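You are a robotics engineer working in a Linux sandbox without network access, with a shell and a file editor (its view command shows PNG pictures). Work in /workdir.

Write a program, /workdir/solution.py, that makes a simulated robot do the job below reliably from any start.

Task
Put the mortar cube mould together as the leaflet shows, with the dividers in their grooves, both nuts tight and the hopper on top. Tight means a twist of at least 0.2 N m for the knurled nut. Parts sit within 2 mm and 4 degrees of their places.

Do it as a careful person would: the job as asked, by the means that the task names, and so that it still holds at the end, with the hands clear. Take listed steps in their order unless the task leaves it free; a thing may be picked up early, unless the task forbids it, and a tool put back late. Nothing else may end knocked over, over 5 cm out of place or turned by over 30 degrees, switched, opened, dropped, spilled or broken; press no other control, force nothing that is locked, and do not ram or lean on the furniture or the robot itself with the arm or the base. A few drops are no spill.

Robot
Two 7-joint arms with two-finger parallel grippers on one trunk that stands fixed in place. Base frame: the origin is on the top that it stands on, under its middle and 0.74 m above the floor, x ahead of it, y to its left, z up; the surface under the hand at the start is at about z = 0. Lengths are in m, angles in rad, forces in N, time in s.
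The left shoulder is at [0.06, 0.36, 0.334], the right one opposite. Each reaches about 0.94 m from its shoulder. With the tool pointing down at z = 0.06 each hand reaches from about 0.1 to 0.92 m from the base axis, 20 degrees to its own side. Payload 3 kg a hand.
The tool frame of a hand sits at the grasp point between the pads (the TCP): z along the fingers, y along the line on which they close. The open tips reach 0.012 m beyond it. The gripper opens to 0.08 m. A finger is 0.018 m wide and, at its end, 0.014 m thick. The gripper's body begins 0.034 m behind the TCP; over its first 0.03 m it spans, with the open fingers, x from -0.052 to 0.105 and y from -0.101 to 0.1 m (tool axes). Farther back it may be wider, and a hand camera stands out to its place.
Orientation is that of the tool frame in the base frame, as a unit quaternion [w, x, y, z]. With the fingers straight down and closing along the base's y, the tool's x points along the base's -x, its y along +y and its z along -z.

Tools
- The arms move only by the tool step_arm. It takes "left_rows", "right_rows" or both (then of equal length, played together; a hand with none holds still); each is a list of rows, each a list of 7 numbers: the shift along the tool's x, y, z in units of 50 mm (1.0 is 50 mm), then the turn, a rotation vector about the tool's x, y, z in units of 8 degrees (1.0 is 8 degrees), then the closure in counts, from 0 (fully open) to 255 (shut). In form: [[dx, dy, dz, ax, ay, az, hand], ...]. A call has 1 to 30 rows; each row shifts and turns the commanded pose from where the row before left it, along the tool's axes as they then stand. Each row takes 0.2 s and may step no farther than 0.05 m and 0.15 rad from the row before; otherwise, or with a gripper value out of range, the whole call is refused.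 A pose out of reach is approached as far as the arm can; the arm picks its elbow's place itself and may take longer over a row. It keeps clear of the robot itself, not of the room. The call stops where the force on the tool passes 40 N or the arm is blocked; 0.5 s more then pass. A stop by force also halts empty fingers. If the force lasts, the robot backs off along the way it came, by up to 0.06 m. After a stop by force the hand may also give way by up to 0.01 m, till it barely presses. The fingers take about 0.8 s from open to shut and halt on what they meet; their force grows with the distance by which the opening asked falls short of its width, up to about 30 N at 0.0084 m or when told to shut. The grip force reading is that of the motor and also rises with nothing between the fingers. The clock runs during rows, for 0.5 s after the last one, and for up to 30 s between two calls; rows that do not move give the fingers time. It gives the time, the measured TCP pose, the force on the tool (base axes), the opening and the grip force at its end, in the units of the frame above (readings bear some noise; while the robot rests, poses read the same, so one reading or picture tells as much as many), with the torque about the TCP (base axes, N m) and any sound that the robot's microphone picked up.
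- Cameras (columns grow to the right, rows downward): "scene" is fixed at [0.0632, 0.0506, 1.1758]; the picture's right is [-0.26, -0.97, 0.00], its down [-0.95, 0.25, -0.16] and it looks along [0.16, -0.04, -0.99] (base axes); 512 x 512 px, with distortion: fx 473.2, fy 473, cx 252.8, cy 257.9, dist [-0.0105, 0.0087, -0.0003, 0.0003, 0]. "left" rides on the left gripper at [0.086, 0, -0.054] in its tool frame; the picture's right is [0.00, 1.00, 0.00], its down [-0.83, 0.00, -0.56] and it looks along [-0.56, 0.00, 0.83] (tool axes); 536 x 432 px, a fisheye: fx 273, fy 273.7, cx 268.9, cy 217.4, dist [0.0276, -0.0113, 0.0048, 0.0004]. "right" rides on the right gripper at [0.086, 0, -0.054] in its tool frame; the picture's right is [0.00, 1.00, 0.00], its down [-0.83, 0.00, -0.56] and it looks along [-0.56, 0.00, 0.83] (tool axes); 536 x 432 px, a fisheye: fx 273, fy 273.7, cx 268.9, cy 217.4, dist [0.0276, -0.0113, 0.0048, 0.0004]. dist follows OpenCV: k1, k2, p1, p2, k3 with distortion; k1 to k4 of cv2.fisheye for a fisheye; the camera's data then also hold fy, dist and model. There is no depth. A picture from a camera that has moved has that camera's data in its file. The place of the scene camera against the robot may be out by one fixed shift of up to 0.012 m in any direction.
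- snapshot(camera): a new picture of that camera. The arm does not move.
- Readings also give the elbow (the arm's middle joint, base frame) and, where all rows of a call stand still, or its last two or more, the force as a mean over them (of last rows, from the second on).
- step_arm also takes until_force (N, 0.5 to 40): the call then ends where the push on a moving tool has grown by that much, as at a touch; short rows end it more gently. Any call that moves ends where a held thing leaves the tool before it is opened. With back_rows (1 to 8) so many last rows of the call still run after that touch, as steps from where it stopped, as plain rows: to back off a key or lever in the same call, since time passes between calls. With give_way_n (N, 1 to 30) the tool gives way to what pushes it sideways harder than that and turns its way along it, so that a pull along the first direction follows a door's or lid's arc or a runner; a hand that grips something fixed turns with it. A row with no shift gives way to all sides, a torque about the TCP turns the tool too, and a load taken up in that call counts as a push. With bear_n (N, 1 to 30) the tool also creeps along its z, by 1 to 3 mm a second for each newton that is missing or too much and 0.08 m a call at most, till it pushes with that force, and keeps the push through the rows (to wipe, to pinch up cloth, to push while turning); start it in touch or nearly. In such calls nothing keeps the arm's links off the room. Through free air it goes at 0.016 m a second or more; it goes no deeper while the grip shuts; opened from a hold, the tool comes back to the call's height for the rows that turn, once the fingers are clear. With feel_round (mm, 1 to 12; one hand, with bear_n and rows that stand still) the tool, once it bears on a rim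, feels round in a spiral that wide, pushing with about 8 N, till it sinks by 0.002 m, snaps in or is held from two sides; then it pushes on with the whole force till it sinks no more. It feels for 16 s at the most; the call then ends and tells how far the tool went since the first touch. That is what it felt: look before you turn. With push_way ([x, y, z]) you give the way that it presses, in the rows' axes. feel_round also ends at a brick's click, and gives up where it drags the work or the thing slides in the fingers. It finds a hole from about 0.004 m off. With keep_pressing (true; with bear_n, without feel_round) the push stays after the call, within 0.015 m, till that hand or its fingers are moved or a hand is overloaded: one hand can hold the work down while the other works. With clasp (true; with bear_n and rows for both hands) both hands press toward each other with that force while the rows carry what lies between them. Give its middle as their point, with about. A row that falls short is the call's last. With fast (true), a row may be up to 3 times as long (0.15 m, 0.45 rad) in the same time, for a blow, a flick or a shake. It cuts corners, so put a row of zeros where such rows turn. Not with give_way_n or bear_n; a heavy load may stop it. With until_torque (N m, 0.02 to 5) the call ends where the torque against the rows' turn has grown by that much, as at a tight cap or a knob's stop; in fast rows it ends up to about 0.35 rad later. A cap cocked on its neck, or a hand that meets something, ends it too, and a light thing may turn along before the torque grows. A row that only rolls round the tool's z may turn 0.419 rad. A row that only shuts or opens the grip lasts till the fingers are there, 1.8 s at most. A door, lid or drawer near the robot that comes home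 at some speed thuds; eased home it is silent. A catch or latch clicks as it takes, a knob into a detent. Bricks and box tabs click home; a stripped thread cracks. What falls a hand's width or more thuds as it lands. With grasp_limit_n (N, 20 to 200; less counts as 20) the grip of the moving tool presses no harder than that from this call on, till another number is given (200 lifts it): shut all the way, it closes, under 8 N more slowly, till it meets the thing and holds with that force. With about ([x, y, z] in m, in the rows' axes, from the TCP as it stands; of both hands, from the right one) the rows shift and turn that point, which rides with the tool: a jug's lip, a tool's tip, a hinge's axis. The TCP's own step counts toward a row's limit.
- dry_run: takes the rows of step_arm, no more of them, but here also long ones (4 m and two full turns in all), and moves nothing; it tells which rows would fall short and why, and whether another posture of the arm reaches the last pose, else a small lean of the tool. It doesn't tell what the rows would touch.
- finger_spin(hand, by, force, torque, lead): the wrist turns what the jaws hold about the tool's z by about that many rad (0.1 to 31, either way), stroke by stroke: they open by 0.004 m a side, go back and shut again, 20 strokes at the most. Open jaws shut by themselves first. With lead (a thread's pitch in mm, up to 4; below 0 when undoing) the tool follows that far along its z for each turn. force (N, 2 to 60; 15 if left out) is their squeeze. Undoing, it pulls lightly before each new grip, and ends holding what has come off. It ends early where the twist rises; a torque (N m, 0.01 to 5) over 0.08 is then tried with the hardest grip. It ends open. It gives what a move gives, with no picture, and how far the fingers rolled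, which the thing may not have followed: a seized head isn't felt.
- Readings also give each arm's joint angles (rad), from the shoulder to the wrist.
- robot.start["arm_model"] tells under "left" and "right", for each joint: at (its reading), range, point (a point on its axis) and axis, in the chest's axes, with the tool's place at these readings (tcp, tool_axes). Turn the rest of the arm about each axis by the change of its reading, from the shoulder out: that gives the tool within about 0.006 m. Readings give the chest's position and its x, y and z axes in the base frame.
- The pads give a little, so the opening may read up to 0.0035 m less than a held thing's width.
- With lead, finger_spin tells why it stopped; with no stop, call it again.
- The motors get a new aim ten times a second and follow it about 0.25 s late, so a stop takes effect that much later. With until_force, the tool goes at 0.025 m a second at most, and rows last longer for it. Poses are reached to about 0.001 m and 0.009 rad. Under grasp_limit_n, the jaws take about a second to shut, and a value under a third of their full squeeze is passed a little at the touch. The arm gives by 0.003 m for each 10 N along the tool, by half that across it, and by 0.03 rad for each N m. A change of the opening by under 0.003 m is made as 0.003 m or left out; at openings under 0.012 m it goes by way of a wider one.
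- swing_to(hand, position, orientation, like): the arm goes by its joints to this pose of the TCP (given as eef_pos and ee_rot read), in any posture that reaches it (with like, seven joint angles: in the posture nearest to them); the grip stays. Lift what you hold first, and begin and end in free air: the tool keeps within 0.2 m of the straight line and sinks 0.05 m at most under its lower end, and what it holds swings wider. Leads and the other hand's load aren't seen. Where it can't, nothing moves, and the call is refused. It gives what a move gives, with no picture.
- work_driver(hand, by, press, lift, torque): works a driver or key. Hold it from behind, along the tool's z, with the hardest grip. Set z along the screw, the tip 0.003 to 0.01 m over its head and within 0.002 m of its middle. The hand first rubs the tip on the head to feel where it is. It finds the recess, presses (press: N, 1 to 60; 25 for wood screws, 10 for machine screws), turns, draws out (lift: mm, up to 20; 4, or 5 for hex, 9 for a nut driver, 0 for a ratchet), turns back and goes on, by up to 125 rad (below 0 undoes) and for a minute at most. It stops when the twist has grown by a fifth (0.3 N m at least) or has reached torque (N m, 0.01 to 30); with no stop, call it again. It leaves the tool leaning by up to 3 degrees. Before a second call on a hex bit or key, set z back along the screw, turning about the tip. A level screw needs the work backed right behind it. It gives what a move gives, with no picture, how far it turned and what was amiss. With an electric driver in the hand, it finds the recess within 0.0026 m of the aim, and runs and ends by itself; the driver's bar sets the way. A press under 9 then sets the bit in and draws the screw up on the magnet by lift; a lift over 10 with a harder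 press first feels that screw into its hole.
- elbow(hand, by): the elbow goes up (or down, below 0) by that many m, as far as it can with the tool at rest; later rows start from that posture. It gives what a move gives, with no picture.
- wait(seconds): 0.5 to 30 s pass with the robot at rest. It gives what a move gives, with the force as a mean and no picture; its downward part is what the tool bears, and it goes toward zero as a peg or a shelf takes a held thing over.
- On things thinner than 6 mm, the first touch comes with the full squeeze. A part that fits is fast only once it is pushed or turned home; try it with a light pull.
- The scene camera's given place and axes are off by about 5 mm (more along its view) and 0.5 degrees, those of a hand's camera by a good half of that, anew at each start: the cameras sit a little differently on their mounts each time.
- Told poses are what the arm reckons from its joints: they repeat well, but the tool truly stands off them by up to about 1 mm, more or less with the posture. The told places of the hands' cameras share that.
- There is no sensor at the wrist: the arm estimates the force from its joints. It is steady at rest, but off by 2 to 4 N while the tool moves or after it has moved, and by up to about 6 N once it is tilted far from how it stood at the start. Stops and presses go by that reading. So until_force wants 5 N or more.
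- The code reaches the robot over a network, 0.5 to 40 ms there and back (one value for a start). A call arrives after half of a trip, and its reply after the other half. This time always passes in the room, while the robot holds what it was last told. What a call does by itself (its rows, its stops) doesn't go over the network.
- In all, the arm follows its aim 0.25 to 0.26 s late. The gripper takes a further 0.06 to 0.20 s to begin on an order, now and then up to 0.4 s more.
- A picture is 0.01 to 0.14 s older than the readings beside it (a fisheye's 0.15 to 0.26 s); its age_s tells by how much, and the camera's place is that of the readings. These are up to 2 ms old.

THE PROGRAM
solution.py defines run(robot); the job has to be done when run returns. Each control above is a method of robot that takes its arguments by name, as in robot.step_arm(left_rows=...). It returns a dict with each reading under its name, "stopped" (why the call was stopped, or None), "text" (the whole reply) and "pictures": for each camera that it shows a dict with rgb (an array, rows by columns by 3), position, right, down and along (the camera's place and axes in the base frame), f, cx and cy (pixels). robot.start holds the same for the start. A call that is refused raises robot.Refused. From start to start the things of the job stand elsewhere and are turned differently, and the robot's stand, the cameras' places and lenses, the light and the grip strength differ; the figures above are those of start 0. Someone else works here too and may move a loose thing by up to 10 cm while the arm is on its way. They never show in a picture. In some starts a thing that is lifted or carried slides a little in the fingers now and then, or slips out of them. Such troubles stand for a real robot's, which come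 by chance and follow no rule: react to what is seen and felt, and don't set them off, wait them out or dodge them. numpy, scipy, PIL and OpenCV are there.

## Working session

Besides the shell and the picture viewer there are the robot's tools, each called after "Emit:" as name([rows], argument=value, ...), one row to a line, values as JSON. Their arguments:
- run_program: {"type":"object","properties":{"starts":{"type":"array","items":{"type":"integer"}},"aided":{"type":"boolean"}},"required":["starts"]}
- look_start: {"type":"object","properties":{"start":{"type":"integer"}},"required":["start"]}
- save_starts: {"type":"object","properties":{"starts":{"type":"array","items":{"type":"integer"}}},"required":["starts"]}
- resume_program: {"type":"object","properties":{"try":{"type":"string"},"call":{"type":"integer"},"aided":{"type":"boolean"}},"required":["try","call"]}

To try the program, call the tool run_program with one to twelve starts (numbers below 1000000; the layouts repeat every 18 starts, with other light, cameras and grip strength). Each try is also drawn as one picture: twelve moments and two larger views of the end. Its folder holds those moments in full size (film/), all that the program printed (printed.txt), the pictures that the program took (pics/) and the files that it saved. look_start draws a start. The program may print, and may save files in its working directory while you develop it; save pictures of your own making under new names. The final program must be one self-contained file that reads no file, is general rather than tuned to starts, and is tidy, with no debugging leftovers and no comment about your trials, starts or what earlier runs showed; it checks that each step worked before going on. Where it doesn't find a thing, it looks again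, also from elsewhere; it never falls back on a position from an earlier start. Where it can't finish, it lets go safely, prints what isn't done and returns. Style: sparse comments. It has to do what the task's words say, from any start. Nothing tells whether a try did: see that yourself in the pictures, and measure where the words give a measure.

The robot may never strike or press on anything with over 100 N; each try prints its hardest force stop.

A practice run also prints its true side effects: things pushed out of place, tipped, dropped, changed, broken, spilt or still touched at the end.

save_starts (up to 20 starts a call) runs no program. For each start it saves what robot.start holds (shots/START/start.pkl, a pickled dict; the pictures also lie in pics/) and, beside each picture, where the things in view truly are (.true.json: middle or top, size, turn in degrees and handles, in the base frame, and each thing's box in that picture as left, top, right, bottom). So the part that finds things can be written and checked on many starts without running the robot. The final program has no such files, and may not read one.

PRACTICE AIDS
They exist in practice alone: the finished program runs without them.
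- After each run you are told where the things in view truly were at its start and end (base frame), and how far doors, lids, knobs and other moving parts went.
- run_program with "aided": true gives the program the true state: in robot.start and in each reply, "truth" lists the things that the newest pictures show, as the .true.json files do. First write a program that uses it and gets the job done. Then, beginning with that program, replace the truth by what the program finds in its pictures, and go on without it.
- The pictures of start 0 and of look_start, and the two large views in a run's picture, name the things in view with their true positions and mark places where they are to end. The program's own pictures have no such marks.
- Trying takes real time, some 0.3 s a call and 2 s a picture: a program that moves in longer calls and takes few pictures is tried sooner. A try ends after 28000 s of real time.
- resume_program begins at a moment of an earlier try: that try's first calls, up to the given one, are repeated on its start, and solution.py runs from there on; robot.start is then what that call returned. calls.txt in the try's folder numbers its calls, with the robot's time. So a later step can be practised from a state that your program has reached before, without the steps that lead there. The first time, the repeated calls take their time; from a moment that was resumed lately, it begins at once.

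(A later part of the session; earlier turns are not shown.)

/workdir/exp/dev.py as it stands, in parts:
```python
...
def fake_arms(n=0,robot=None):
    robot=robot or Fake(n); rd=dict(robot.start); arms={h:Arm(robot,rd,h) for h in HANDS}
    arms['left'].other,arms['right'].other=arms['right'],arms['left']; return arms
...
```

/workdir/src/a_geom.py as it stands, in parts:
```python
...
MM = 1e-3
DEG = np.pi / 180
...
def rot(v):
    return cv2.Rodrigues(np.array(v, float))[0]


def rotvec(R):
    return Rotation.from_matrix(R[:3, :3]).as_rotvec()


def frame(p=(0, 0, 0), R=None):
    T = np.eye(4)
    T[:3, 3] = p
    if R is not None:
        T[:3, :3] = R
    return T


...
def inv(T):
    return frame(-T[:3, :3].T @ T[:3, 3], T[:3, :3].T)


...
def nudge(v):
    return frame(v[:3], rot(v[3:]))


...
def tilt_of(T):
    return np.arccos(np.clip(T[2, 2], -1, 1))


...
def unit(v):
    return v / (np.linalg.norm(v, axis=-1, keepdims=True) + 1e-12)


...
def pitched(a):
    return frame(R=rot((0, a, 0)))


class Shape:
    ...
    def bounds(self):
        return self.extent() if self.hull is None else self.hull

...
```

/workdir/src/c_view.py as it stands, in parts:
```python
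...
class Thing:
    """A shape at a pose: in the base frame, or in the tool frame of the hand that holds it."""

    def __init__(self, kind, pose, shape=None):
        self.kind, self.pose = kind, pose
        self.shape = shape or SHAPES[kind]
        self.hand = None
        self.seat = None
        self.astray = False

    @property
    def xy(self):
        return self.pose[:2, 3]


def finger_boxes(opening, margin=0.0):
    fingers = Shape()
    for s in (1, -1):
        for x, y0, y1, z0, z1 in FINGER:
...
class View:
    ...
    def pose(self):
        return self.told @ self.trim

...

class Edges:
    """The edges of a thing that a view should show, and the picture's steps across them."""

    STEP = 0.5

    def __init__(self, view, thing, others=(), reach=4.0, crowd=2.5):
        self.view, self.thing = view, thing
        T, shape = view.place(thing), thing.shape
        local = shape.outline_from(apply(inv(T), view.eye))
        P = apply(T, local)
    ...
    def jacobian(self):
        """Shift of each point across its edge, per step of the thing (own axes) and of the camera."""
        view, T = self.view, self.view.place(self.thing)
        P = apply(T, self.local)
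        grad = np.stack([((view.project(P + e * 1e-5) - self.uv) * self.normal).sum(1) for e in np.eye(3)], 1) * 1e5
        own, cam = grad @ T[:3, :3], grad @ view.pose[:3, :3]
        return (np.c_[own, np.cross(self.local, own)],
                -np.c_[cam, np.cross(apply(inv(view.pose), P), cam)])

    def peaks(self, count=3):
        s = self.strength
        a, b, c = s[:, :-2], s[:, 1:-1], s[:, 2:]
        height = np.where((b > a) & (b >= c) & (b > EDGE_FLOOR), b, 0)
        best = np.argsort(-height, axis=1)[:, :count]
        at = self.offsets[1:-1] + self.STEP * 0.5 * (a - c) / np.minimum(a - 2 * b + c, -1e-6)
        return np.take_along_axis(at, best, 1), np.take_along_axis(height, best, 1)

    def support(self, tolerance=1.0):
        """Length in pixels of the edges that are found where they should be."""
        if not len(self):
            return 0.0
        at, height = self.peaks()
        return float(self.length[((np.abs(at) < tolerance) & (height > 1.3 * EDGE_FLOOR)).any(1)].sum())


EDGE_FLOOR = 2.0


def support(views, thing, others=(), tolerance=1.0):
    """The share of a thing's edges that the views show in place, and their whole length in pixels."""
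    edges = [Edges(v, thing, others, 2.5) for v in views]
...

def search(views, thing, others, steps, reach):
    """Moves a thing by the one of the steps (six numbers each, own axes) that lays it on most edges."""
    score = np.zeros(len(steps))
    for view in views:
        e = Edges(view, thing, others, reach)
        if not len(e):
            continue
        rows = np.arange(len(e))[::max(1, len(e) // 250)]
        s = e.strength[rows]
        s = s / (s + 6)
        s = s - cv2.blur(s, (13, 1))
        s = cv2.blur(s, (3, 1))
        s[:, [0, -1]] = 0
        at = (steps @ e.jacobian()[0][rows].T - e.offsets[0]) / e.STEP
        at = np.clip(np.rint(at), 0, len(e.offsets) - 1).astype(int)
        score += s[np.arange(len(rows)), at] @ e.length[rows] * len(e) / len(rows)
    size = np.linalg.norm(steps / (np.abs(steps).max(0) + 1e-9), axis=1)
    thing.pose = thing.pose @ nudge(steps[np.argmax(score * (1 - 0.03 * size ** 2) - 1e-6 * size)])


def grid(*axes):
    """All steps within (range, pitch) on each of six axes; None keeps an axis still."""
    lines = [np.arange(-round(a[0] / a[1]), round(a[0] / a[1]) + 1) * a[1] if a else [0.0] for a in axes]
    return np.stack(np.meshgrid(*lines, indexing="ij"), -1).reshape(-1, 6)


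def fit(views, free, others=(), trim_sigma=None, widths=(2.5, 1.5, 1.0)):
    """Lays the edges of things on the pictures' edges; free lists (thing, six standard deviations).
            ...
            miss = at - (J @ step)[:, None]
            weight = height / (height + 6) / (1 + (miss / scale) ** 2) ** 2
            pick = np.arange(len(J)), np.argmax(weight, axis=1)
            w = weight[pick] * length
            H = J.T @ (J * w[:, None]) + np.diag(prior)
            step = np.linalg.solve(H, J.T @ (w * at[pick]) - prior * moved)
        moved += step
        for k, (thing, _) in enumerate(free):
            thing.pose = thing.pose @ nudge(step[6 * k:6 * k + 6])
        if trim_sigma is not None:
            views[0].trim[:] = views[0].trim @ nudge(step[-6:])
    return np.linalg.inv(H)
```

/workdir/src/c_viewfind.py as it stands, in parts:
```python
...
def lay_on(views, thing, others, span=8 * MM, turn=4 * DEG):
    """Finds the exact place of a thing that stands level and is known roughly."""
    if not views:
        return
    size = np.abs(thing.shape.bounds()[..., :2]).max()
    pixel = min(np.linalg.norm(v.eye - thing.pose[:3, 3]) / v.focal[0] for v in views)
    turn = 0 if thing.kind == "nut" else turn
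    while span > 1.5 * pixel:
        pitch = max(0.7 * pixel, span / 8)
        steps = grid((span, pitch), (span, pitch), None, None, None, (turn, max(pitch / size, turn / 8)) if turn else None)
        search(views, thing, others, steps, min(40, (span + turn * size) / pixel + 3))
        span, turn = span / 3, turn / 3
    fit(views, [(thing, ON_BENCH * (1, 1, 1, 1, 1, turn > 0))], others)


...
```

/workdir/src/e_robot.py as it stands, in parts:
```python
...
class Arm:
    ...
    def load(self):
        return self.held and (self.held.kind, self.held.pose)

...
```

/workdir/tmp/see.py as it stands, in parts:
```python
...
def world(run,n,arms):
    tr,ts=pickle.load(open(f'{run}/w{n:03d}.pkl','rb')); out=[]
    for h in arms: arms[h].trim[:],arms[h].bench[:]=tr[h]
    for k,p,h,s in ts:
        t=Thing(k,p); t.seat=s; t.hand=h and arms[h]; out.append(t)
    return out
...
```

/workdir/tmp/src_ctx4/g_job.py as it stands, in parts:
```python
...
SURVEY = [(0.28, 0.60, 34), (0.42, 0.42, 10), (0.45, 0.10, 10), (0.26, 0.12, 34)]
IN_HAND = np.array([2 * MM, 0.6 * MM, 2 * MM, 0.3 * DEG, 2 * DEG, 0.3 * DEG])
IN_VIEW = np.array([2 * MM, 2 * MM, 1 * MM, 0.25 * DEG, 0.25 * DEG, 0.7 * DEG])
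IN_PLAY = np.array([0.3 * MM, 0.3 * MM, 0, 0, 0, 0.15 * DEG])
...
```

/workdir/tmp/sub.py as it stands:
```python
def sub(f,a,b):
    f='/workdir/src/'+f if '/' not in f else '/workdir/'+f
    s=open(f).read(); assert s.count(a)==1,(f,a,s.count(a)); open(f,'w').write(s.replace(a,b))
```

View /workdir/tmp/m.png

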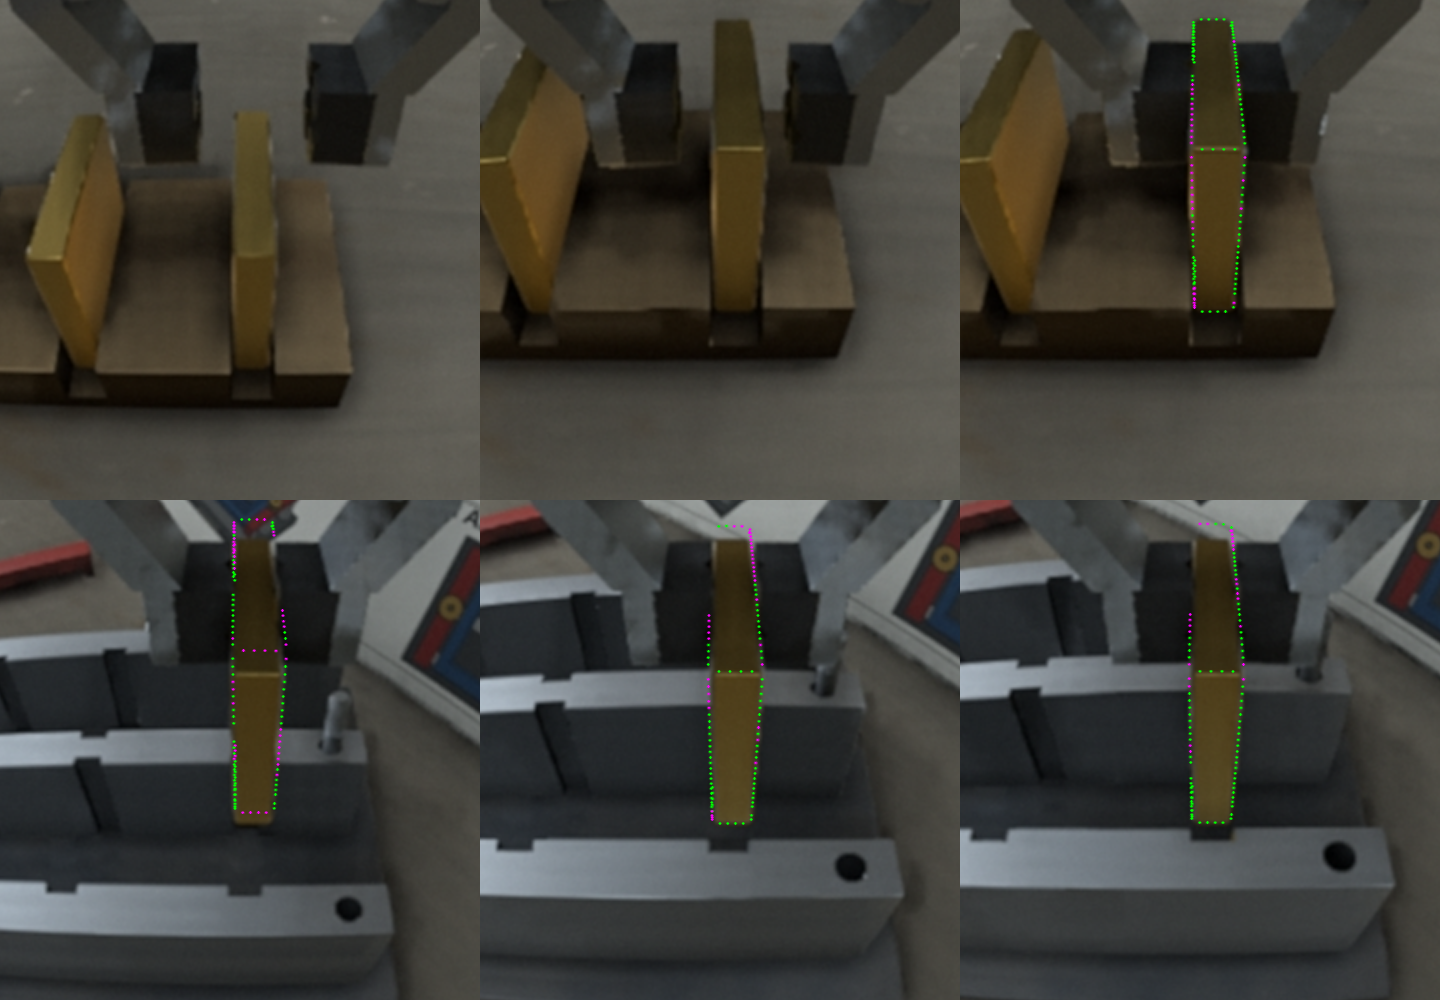

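```bash
cd /workdir && export OMP_NUM_THREADS=1 && python - <<'EOF'
exec(open('tmp/sub.py').read())
f='c_view.py'
sub(f,'''    @property
    def xy(self):
        return self.pose[:2, 3]
''','''    @property
    def xy(self):
        return self.pose[:2, 3]

    def step(self, v):
        """Shifts it and turns it about its own origin, along the axes in which its pose is given."""
        self.pose = frame(self.pose[:3, 3] + v[:3], rot(v[3:]) @ self.pose[:3, :3])
''')
sub(f,'''per step of the thing (own axes) and of the camera."""''','''per step of the thing and of the camera."""''')
sub(f,'''        own, cam = grad @ T[:3, :3], grad @ view.pose[:3, :3]
        return (np.c_[own, np.cross(self.local, own)],
''','''        R = self.thing.pose[:3, :3]
        own, cam = grad @ T[:3, :3] @ R.T, grad @ view.pose[:3, :3]
        return (np.c_[own, np.cross(self.local @ R.T, own)],
''')
s=open('src/c_view.py').read()
a=s.index('    def support(self, tolerance'); b=s.index('def search(')
s=s[:a]+'''    def found(self):
        at, height = self.peaks()
        return ((np.abs(at) < 1) & (height > 1.3 * EDGE_FLOOR)).any(1)


def support(views, thing, others=()):
    """The share of a thing's edges that the views show in place, and their length in pixels.

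    The edges that fix it along each of its own axes count apart, and the worst share is given."""
    edges = [e for e in (Edges(view, thing, others, 2.5) for view in views) if len(e)]
    if not edges:
        return 0.0, 0.0
    length, found = np.concatenate([e.length for e in edges]), np.concatenate([e.found() for e in edges])
    pull = np.abs(unit(np.concatenate([e.jacobian()[0][:, :3] for e in edges]) @ thing.pose[:3, :3]))
    weight = length[:, None] * pull ** 2
    return ((found @ weight + 8 * np.average(found, weights=length)) / (weight.sum(0) + 8)).min(), length.sum()


'''+s[b:]
s=s.replace('''class Edges:
    """The edges''','''EDGE_FLOOR = 2.0


class Edges:
    """The edges''')
open('src/c_view.py','w').write(s)
sub(f,'(six numbers each, own axes) that','(six numbers each) that')
sub(f,'thing.pose = thing.pose @ nudge(steps[np.argmax(score * (1 - 0.03 * size ** 2) - 1e-6 * size)])','thing.step(steps[np.argmax(score * (1 - 0.03 * size ** 2) - 1e-6 * size)])')
sub(f,'thing.pose = thing.pose @ nudge(step[6 * k:6 * k + 6])','thing.step(step[6 * k:6 * k + 6])')
sub('c_viewfind.py','''    size = np.abs(thing.shape.bounds()[..., :2]).max()''','''    size = np.abs(thing.shape.bounds()).max()''')
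sub('c_viewfind.py','''    turn = 0 if thing.kind == "nut" else turn''','''    turn = 0 if thing.kind == "nut" and tilt_of(thing.pose) < 0.5 else turn''')
open('src/c_viewfind.py','a').write('''

IN_HAND = np.array([2 * MM, 0.6 * MM, 2 * MM, 0.3 * DEG, 0.4 * DEG, 0.3 * DEG])


def feel(view, thing, others):
    """Finds how a held thing lies in the fingers, where it may have slid or swung; returns the support."""
    sigma = IN_HAND * (1, 1, 1, 6 if thing.kind == "hopper" else 1, 1, 1)
    size = np.abs(thing.shape.bounds()).max()
    known, best = thing.pose, (-1, None, 0)
    for swing, slide in [(None, 0), (0, 0), (0, 7), *itertools.product((2, -2, 6, -6, 11, -11, 17, -17, 24, -24), (2, 9))]:
        thing.pose = frame((0, 0, slide * MM)) @ pitched((swing or 0) * DEG) @ known
        if swing is not None:
            turn = (3 * DEG, max(0.4 * DEG, 0.3 * MM / size)) if swing else None
            search([view], thing, others, grid((4 * MM, 0.3 * MM), None, (4.5 * MM, 0.3 * MM), None, turn, None), 26)
        fit([view], [(thing, sigma)], others, widths=(2.5, 1.5, 1))
        share = support([view], thing, others)[0]
        score = share - (0 if swing is None else 0.1 + 0.15 * (swing != 0))
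        best = max(best, (score, thing.pose, share), key=lambda trial: trial[0])
        if best[0] > 0.72 or (swing, slide) == (0, 7) and best[0] > 0.55:
            break
    thing.pose = best[1]
    return best[2]
''')
sub('g_job.py','IN_HAND = np.array([2 * MM, 0.6 * MM, 2 * MM, 0.3 * DEG, 2 * DEG, 0.3 * DEG])\n','')
EOF
cat > exp/t_feel.py <<'EOF'
exec(open('/workdir/tmp/see.py').read().split("if __name__")[0])
for run in sys.argv[1:]:
    run='/workdir/runs/'+run; arms=fake_arms(int(run.split('start')[1])); last=None; line=''
    for n in range(12,400):
        if not os.path.exists(f'{run}/s{n:03d}.pkl'): break
        things=world(run,n,arms); held=[t for t in things if t.hand]
        if not held:
            if last is not None: print(line); last=None
            continue
        v=load(f'{run}/s{n:03d}.pkl',arms); t=held[0]
        if last is None: first=t.pose; line=f'{n} {t.kind[:4]}:'
        else: t.pose=last
        t0=time.time(); s=feel(v,t,things); last=t.pose; d=(last[:3,3]-first[:3,3])*1e3
        line+=f' {s:.2f}({d[0]:.1f},{d[2]:.1f},{rotvec(last@inv(first))[1]/DEG:.1f})'+('*' if time.time()-t0>1 else '')
    if last is not None: print(line)
EOF
python exp/t_feel.py 010_start22 010_start23 | cut -c1-250; cat tmp/o1 | tail -2
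```

```text
19 midd: 0.73(-0.0,-0.2,-0.0) 0.82(0.6,4.4,0.1) 0.76(0.8,4.2,0.2) 0.79(0.5,4.3,0.2) 0.65(0.7,4.1,0.2)
28 side: 0.97(1.8,-1.3,-0.2) 0.75(2.0,-1.6,-0.3) 0.77(1.9,-1.2,-0.3) 0.72(2.5,-1.2,-0.2) 0.81(2.3,-1.5,-0.4)
37 side: 0.74(0.3,-1.0,-0.1) 0.75(0.0,-1.4,-0.1) 0.72(0.2,-1.5,-0.1) 0.74(0.1,-1.6,-0.1) 0.77(0.1,-1.6,-0.2)
46 divi: 0.87(-0.3,0.3,-0.1) 0.89(-0.6,4.9,0.0) 0.89(-0.4,5.0,0.2) 0.81(-0.5,4.9,0.2) 0.78(-0.5,5.1,0.2) 0.78(-0.5,5.1,0.2) 0.78(-0.4,5.2,0.2) 0.77(-0.3,5.1,0.2) 0.84(-0.6,4.9,0.2) 0.83(-0.5,5.0,0.2) 0.87(-0.4,4.9,0.2) 0.78(0.0,4.8,0.3) 0.83(-0.5,4.7
19 midd: 0.83(0.1,-0.5,-0.2) 0.91(-0.1,-0.6,-0.3) 0.90(-0.2,-0.5,-0.3) 0.88(-0.4,-0.6,-0.3) 0.73(-0.6,-0.9,-0.3)
28 side: 0.76(-0.3,-0.5,-0.1) 0.76(-1.0,-0.5,-0.1) 0.94(-0.8,-0.1,0.1) 0.92(-0.8,0.1,0.1) 0.88(-0.4,-0.1,0.1)
37 side: 0.82(0.2,-0.8,-0.1) 0.83(0.1,-0.7,-0.2) 0.81(-0.1,-1.1,-0.3) 0.85(-0.0,-1.0,-0.4) 0.81(-0.5,-1.2,-0.5)
46 divi: 0.80(0.5,-0.6,0.0) 0.90(0.2,-0.1,0.1) 0.75(-0.2,-0.0,0.1) 0.86(-0.3,-0.1,-0.1) 0.74(0.3,-0.3,-0.1)
55 divi: 0.66(-0.0,-0.0,-0.1) 0.75(-0.1,0.1,0.1) 0.79(-0.5,0.6,0.2) 0.83(-0.5,0.8,0.3) 0.86(-0.7,0.6,0.4) 0.77(-0.3,0.6,0.5) 0.80(-0.7,0.8,0.6) 0.78(-0.3,0.7,0.6) 0.73(-0.6,0.7,0.6) 0.77(-0.5,0.6,0.7) 0.90(3.4,-1.8,0.6)
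70 divi: 0.80(-0.7,0.7,0.1) 0.60(-1.2,1.0,0.1) 0.82(0.1,-0.4,0.2) 0.89(0.3,-0.2,0.3) 0.84(0.9,-0.6,0.2)
79 divi: 0.85(-0.9,0.5,0.0) 0.85(-0.1,-0.1,0.2) 0.80(-0.1,-0.0,0.2) 0.86(-0.1,-0.1,0.3) 0.94(0.4,-1.1,0.2)
88 divi: 0.81(-0.3,-0.1,-0.0) 0.80(-0.7,-0.5,-0.1) 0.66(-0.4,-0.7,-0.2) 0.71(-0.8,-0.4,-0.2) 0.83(0.0,-1.2,-0.4)
97 divi: 0.74(-0.1,0.1,0.0) 0.81(0.1,0.2,-0.0) 0.70(-0.1,0.4,-0.1) 0.69(-0.3,0.3,-0.1) 0.75(-0.3,-0.2,-0.1)
106 divi: 0.71(0.0,0.1,0.1) 0.77(-0.1,-0.6,0.1) 0.68(0.6,-0.6,0.2) 0.85(4.1,-2.6,0.2) 0.85(4.6,-2.9,0.1)
115 divi: 0.85(0.1,-0.4,-0.0) 0.68(0.2,-0.2,0.0) 0.77(-0.3,0.4,0.0) 0.80(4.3,-2.5,0.1) 0.67(-0.2,0.0,0.1) 0.69(-0.4,0.3,0.1) 0.89(-1.1,-2.4,-5.4) 0.75(-0.8,-3.2,-5.4) 0.73(-0.5,-3.1,-5.4) 0.73(-0.4,-3.0,-5.4) 0.68(-0.3,-2.8,-5.4)
130 clam: 0.90(1.3,-1.0,0.1) 0.87(1.1,-1.1,-0.2) 0.85(0.9,-1.2,-0.1) 0.82(1.4,-1.1,-0.1) 0.88(1.3,-1.0,-0.0)
139 clam: 0.76(0.2,-0.8,0.0) 0.82(0.1,0.1,0.0) 0.92(0.4,-0.5,0.1) 0.96(0.4,-0.4,0.2) 0.95(0.6,-0.3,0.5)
7: | mid L0.0 | sid R1.0p-10 L1.7p-10o-24 | div L0.7 R1.0 R1.1 R1.2 | div R0.0 R1.8p-10 R1.2p-10o12> R0.2 L0.0 | cla L0.9 R0.9 | nut R2.1p20 NONE[0.14 0.24] | hop R0.1 | 24s max plan 3s swings 49 41rad
8: | mid L1.9p20 | sid R4.9p-10o46f R4.3p-32o46s-25> L1.1p10 | div L1.0 L1.0 L1.1 L0.0 | div R1.5p-10 R2.1p-20 R2.9p-20 L4.0p32 | cla L0.9 R2.0 | nut L0.0 L0.2 | hop L0.1 | 52s max plan 23s swings 52 49rad
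```

```bash
cd /workdir && wc -l src/*.py exp/*.py && cat mk.sh && cat src/a_geom.py src/b_shapes.py
```

```text
   178 src/a_geom.py
   155 src/b_shapes.py
   251 src/c_view.py
   238 src/c_viewfind.py
   152 src/d_arm.py
   290 src/e_robot.py
   216 src/f_plan.py
   239 src/g_job.py
    47 exp/dev.py
    50 exp/dims.py
    17 exp/e1.py
    46 exp/e2.py
    51 exp/e3.py
    17 exp/e4.py
    28 exp/e5.py
    28 exp/e6.py
    39 exp/e7.py
    59 exp/lib0.py
    22 exp/mos.py
    17 exp/n1.py
    28 exp/n2.py
    32 exp/rec.py
    41 exp/rec2.py
    43 exp/shapes_dev.py
    42 exp/t_cal.py
    14 exp/t_e4.py
    15 exp/t_feel.py
    17 exp/t_find.py
    36 exp/t_job.py
    31 exp/t_kin.py
    28 exp/t_mast.py
    34 exp/t_plan.py
    30 exp/zoom.py
  2531 total
#!/bin/sh
cd /workdir; cat src/*.py exp/rec.py exp/rec2.py "$@" > solution.py; python -m pyflakes solution.py 2>/dev/null | head; python -m py_compile solution.py
"""Assembles the six-gang mortar cube mould with two arms and their hand cameras."""
import copy
import itertools

import cv2
import numpy as np
from scipy.optimize import least_squares
from scipy.spatial import cKDTree
from scipy.spatial.transform import Rotation

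MM = 1e-3
DEG = np.pi / 180
HANDS = ("left", "right")


# ---------------------------------------------------------------- frames

def rot(v):
    return cv2.Rodrigues(np.array(v, float))[0]


def rotvec(R):
    return Rotation.from_matrix(R[:3, :3]).as_rotvec()


def frame(p=(0, 0, 0), R=None):
    T = np.eye(4)
    T[:3, 3] = p
    if R is not None:
        T[:3, :3] = R
    return T


def flat(x, y, z=0.0, yaw=0.0):
    return frame((x, y, z), rot((0, 0, yaw)))


def inv(T):
    return frame(-T[:3, :3].T @ T[:3, 3], T[:3, :3].T)


def apply(T, P):
    return np.asarray(P, float) @ T[:3, :3].T + T[:3, 3]


def nudge(v):
    return frame(v[:3], rot(v[3:]))


def shifted(T, d):
    return frame(d) @ T


def raised(T, dz):
    return frame((0, 0, dz)) @ T


def yaw_of(T):
    return np.arctan2(T[1, 0], T[0, 0])


def tilt_of(T):
    return np.arccos(np.clip(T[2, 2], -1, 1))


def levelled(T, z):
    return flat(*T[:2, 3], z, yaw_of(T))


def wrap(a, period=2 * np.pi):
    return (a + period / 2) % period - period / 2


def apart(A, B):
    return np.linalg.norm(A[:3, 3] - B[:3, 3]), np.linalg.norm(rotvec(A[:3, :3].T @ B[:3, :3]))


def between(A, B, s):
    turn = rotvec(A[:3, :3].T @ B[:3, :3])
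    return frame(A[:3, 3] + s * (B[:3, 3] - A[:3, 3]), A[:3, :3] @ rot(s * turn))


def unit(v):
    return v / (np.linalg.norm(v, axis=-1, keepdims=True) + 1e-12)


HALF_TURN = flat(0, 0, 0, np.pi)
DOWN = frame(R=np.diag([-1.0, 1.0, -1.0]))


def pitched(a):
    return frame(R=rot((0, a, 0)))


class Shape:
    """Boxes (for sight lines and clearance) and edges (for fitting) of a rigid thing, given in mm."""

    def __init__(self, spacing=2.0):
        self.spacing = spacing
        self.boxes = np.zeros((0, 2, 3))
        self.points = np.zeros((0, 3))
        self.tangents = np.zeros((0, 3))
        self.edge_ids = np.zeros(0, int)
        self.radii = np.zeros(0)
        self.hull = None

    def bounds(self):
        return self.extent() if self.hull is None else self.hull

    def extent(self):
        return np.array([[self.boxes[:, 0].min(0), self.boxes[:, 1].max(0)]])

    def join(self, other, T):
        """Takes in another shape whose frame T lies square to this one's."""
        self.boxes = np.concatenate([self.boxes, np.sort(apply(T, other.boxes), axis=1)])
        self.points = np.vstack([self.points, apply(T, other.points)])
        self.tangents = np.vstack([self.tangents, other.tangents @ T[:3, :3].T])
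        self.edge_ids = np.r_[self.edge_ids, other.edge_ids + self.edge_ids.max(initial=-1) + 1]
        self.radii = np.r_[self.radii, other.radii]

    def box(self, x, y, z):
        corners = np.sort(np.array([x, y, z], float).T, axis=0) * MM
        self.boxes = np.concatenate([self.boxes, corners[None]])

    def _add(self, points, tangents, radius=0.0):
        n = len(points)
        self.points = np.vstack([self.points, points * MM])
        self.tangents = np.vstack([self.tangents, unit(np.broadcast_to(tangents, (n, 3)))])
        self.edge_ids = np.r_[self.edge_ids, np.full(n, self.edge_ids.max(initial=-1) + 1)]
        self.radii = np.r_[self.radii, np.full(n, radius * MM)]

    def line(self, a, b, radius=0.0):
        a, b = np.array(a, float), np.array(b, float)
        n = max(1, int(np.linalg.norm(b - a) / self.spacing - 0.37))
        self._add(a + np.outer((np.arange(n) + 1) / (n + 1), b - a), b - a, radius)

    def loop(self, outline, z):
        for a, b in zip(outline, outline[1:] + outline[:1]):
            self.line((*a, z), (*b, z))

    def prism(self, outline, z0, z1):
        self.loop(outline, z0)
        self.loop(outline, z1)
        for p in outline:
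            self.line((*p, z0), (*p, z1))

    def ring(self, x, y, z, r):
        n = max(14, int(2 * np.pi * r / self.spacing))
        a = np.arange(n) * 2 * np.pi / n
        self._add(np.c_[x + r * np.cos(a), y + r * np.sin(a), np.full(n, z)],
                  np.c_[-np.sin(a), np.cos(a), np.zeros(n)])

    def rod(self, x, y, z0, z1, r):
        for side in (r, -r):
            self.line((x, y, z0), (x, y, z1), side)

    def outline_from(self, eye):
        """Edge points, with those of round rods moved to the outline seen from eye."""
        sight = self.points - eye
        return self.points + self.radii[:, None] * unit(np.cross(self.tangents, sight))


def rectangle(a, b):
    return [(a, b), (-a, b), (-a, -b), (a, -b)]


def hidden_by(boxes, T, eye, P, shrink=0.25 * MM):
    """Which points lie behind one of the boxes, whose frame is T."""
    back = inv(T)
    e = apply(back, eye)
    d = (apply(back, P) - e).T
    d = (1 / np.where(np.abs(d) < 1e-9, 1e-9, d)).astype(np.float32)
    low, high = (boxes[:, 0] + shrink - e).astype(np.float32), (boxes[:, 1] - shrink - e).astype(np.float32)
    near, far = 0, 1
    for k in range(3):
        t0, t1 = low[:, k, None] * d[k], high[:, k, None] * d[k]
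        near, far = np.maximum(near, np.minimum(t0, t1)), np.minimum(far, np.maximum(t0, t1))
    return (near < far).any(0)


# ---------------------------------------------------------------- the kit and the hand, in mm

PLATE = 15
STUD_X, STUD_TOP, DOWEL_Y, DOWEL_TOP = 98, 76, 54, 28
WALL_HEIGHT = 40
GROOVES = (-72, -24, 24, 72)
RACK_SLOTS = (-57, -19, 19, 57)
RACK_FLOOR = 6
SHEET = (420, 297)
SHEET_LEAN = 54 * DEG


def base_shape():
    s = Shape()
    s.box((-118.9, 118.9), (-74.2, 74.2), (0, PLATE))
    s.loop(rectangle(118.9, 74.2), PLATE)
    s.loop(rectangle(119.6, 74.8), 0.3)
    for x in (STUD_X, -STUD_X):
        s.rod(x, 0, PLATE + 1, STUD_TOP - 1, 2.85)
        s.box((x - 2.1, x + 2.1), (-2.1, 2.1), (PLATE, STUD_TOP))
        for y in (DOWEL_Y, -DOWEL_Y):
            s.rod(x, y, PLATE, DOWEL_TOP - 3, 2.9)
            s.ring(x, y, DOWEL_TOP, 1.7)
            s.box((x - 2, x + 2), (y - 2, y + 2), (PLATE, DOWEL_TOP - 2))
    s.hull = s.boxes + np.array([[-1, -1, 0], [1, 1, 0]]) * MM
    return s


def wall_shape(two_sided):
    s = Shape()
    face = [(-109, 7)] + [p for g in GROOVES for p in ((g - 4.45, 7), (g - 4.45, 4), (g + 4.45, 4), (g + 4.45, 7))]
    face.append((109, 7))
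    s.prism(face + ([(-x, -y) for x, y in face] if two_sided else [(109, -7), (-109, -7)]), 0, WALL_HEIGHT)
    s.box((-109, 109), (-4 if two_sided else -7, 4), (0, WALL_HEIGHT))
    for a, b in zip([-109] + [g + 4.45 for g in GROOVES], [g - 4.45 for g in GROOVES] + [109]):
        s.box((a, b), (-7, 7), (0, WALL_HEIGHT))
    for x in (STUD_X, -STUD_X):
        s.ring(x, 0, WALL_HEIGHT, 3.25)
    return s


def divider_shape():
    s = Shape(1.5)
    s.box((-22.3, 22.3), (-3.85, 3.85), (0, 40))
    s.prism(rectangle(22.3, 3.85), 0, 40)
    return s


def rack_shape():
    s = Shape()
    s.box((-29.8, 29.8), (-77.9, 77.9), (0, RACK_FLOOR))
    s.loop(rectangle(29.8, 77.9), 0)
    for a, b in zip([-77.9] + [y + 4.5 for y in RACK_SLOTS], [y - 4.5 for y in RACK_SLOTS] + [77.9]):
        s.box((-29.8, 29.8), (a, b), (0, 18))
        s.loop([(29.8, a), (29.8, b), (-29.8, b), (-29.8, a)], 18)
    return s


def clamp_shape():
    s = Shape()
    s.box((-68.3, 68.3), (-10, 10), (8, 18))
    s.loop(rectangle(68.3, 10), 18)
    s.ring(0, 0, 18, 3.25)
    for p in rectangle(68.3, 10):
        s.line((*p, 0), (*p, 18))
    for e in (1, -1):
        s.box((e * 62.3, e * 68.3), (-10, 10), (0, 18))
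        s.line((-62.3, e * 10, 8), (62.3, e * 10, 8))
        s.loop([(e * 62.3, 10), (e * 68.3, 10), (e * 68.3, -10), (e * 62.3, -10)], 0)
    s.hull = s.boxes
    return s


def nut_shape():
    s, r = Shape(1.5), 13.2
    s.ring(0, 0, 17, r - 0.3)
    s.ring(0, 0, 0.3, r - 0.3)
    s.ring(0, 0, 17, 3)
    s.rod(0, 0, 1, 16, r)
    for a in np.arange(15, 90, 15) * DEG:
        x, y = (r - 0.3) * np.cos(a), (r - 0.3) * np.sin(a)
        s.box((-x, x), (-y, y), (0.3, 17))
    return s


def hopper_shape():
    s = Shape()
    s.prism(rectangle(71, 50), 10, 39)
    s.prism(rectangle(68.1, 47), 7, 39)
    s.loop(rectangle(83, 64.7), 10)
    for e in (1, -1):
        s.box((e * 68.1, e * 71), (-50, 50), (7, 39))
        s.box((-71, 71), (e * 47, e * 50), (7, 39))
        s.box((e * 68.1, e * 83), (-64.7, 64.7), (7, 10))
        s.box((-83, 83), (e * 47, e * 64.7), (7, 10))
        s.box((-83, 83), (e * 62.5, e * 64.7), (0, 10))
        s.line((-83, e * 65.3, 0), (83, e * 65.3, 0))
        s.line((e * 83, -62, 7), (e * 83, 62, 7))
    s.hull = s.boxes
    return s


def leaflet_shape():
    """The sheet on its stand: x runs from its foot to the back; the stand is taken as stairs."""
    s = Shape(4.0)
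    w, back, top = SHEET[0] / 2, SHEET[1] * np.cos(SHEET_LEAN), SHEET[1] * np.sin(SHEET_LEAN)
    corners = [(0, -w, 3), (0, w, 3), (back, w, top + 3), (back, -w, top + 3)]
    for a, b in zip(corners, corners[1:] + corners[:1]):
        s.line(a, b)
    for k in np.arange(1, 12) / 12:
        s.box((k * back + 4, back), (-w + 2, w - 2), (0, k * top))
    return s


SHAPES = {"base": base_shape(), "middle wall": wall_shape(True), "side wall": wall_shape(False),
          "divider": divider_shape(), "rack": rack_shape(), "clamp bar": clamp_shape(), "nut": nut_shape(),
          "hopper": hopper_shape(), "leaflet": leaflet_shape()}
REVERSIBLE = ("middle wall", "side wall", "divider", "nut")


def resting(kind, pose):
    """The pose of a part centred on the origin, lying on the face that is lowest in the given pose."""
    up = np.argmax(np.abs(pose[2, :3]))
    z, x = np.eye(3)[up] * np.sign(pose[2, up]), np.eye(3)[0 if up else 2]
    T = frame(R=np.array([x, np.cross(z, x), z]))
    corners = apply(T, SHAPES[kind].extent()[0])
    return shifted(T, -np.r_[corners.mean(0)[:2], corners[:, 2].min()])


def lowest(boxes, poses):
    up = poses[:, None, 2, :3]
    return poses[:, 2, 3] + np.minimum(up * boxes[:, 0], up * boxes[:, 1]).sum(2).min(1)


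def boxes_of(*rows):
    s = Shape()
    for row in rows:
        s.box(*row)
    return s.boxes


# A finger from its pad outward: half width, from and to along the closing line, from and to along the tool.
FINGER = [(9, 0, 15, -12, 12), (10, 6, 22, -24, -4), (11, 10, 28, -40, -18), (11, 0, 28, -40, -32)]
PALM = boxes_of(((-32, 29), (-104, 104), (-110, -35)))
HAND = boxes_of(((-22, 22), (-103, 103), (-107, -35)), ((-53, 33), (-24, 24), (-110, -34)),
                ((62, 108), (-19, 19), (-85, -44)), ((30, 70), (-10, 10), (-100, -55)))
MAST = boxes_of(((-50, 50), (-32, 32), (0, 55)), ((-32, 32), (-50, 50), (0, 55)), ((-38, 38), (-34, 34), (0, 100)),
                ((-110, 73), (-29, 29), (98, 135)), ((-55, 20), (-26, 26), (130, 300)),
                ((-95, -10), (-26, 26), (300, 500)), ((-180, -45), (-35, 35), (500, 1000)))
PEDESTAL = boxes_of(((-150, 45), (-96, 96), (0, 16)), ((-135, 55), (-72, 72), (0, 95)))
LEAFLET_SHEET = boxes_of(((0, SHEET[1] + 4), (-SHEET[0] / 2 - 2, SHEET[0] / 2 + 2), (-60, 3)))
LEAFLET_STAND = boxes_of(((120, 260), (-SHEET[0] / 2, SHEET[0] / 2), (0, 170)))
ROOM_WALL = boxes_of(((0, 500), (-2000, 2000), (-500, 2000)))
```

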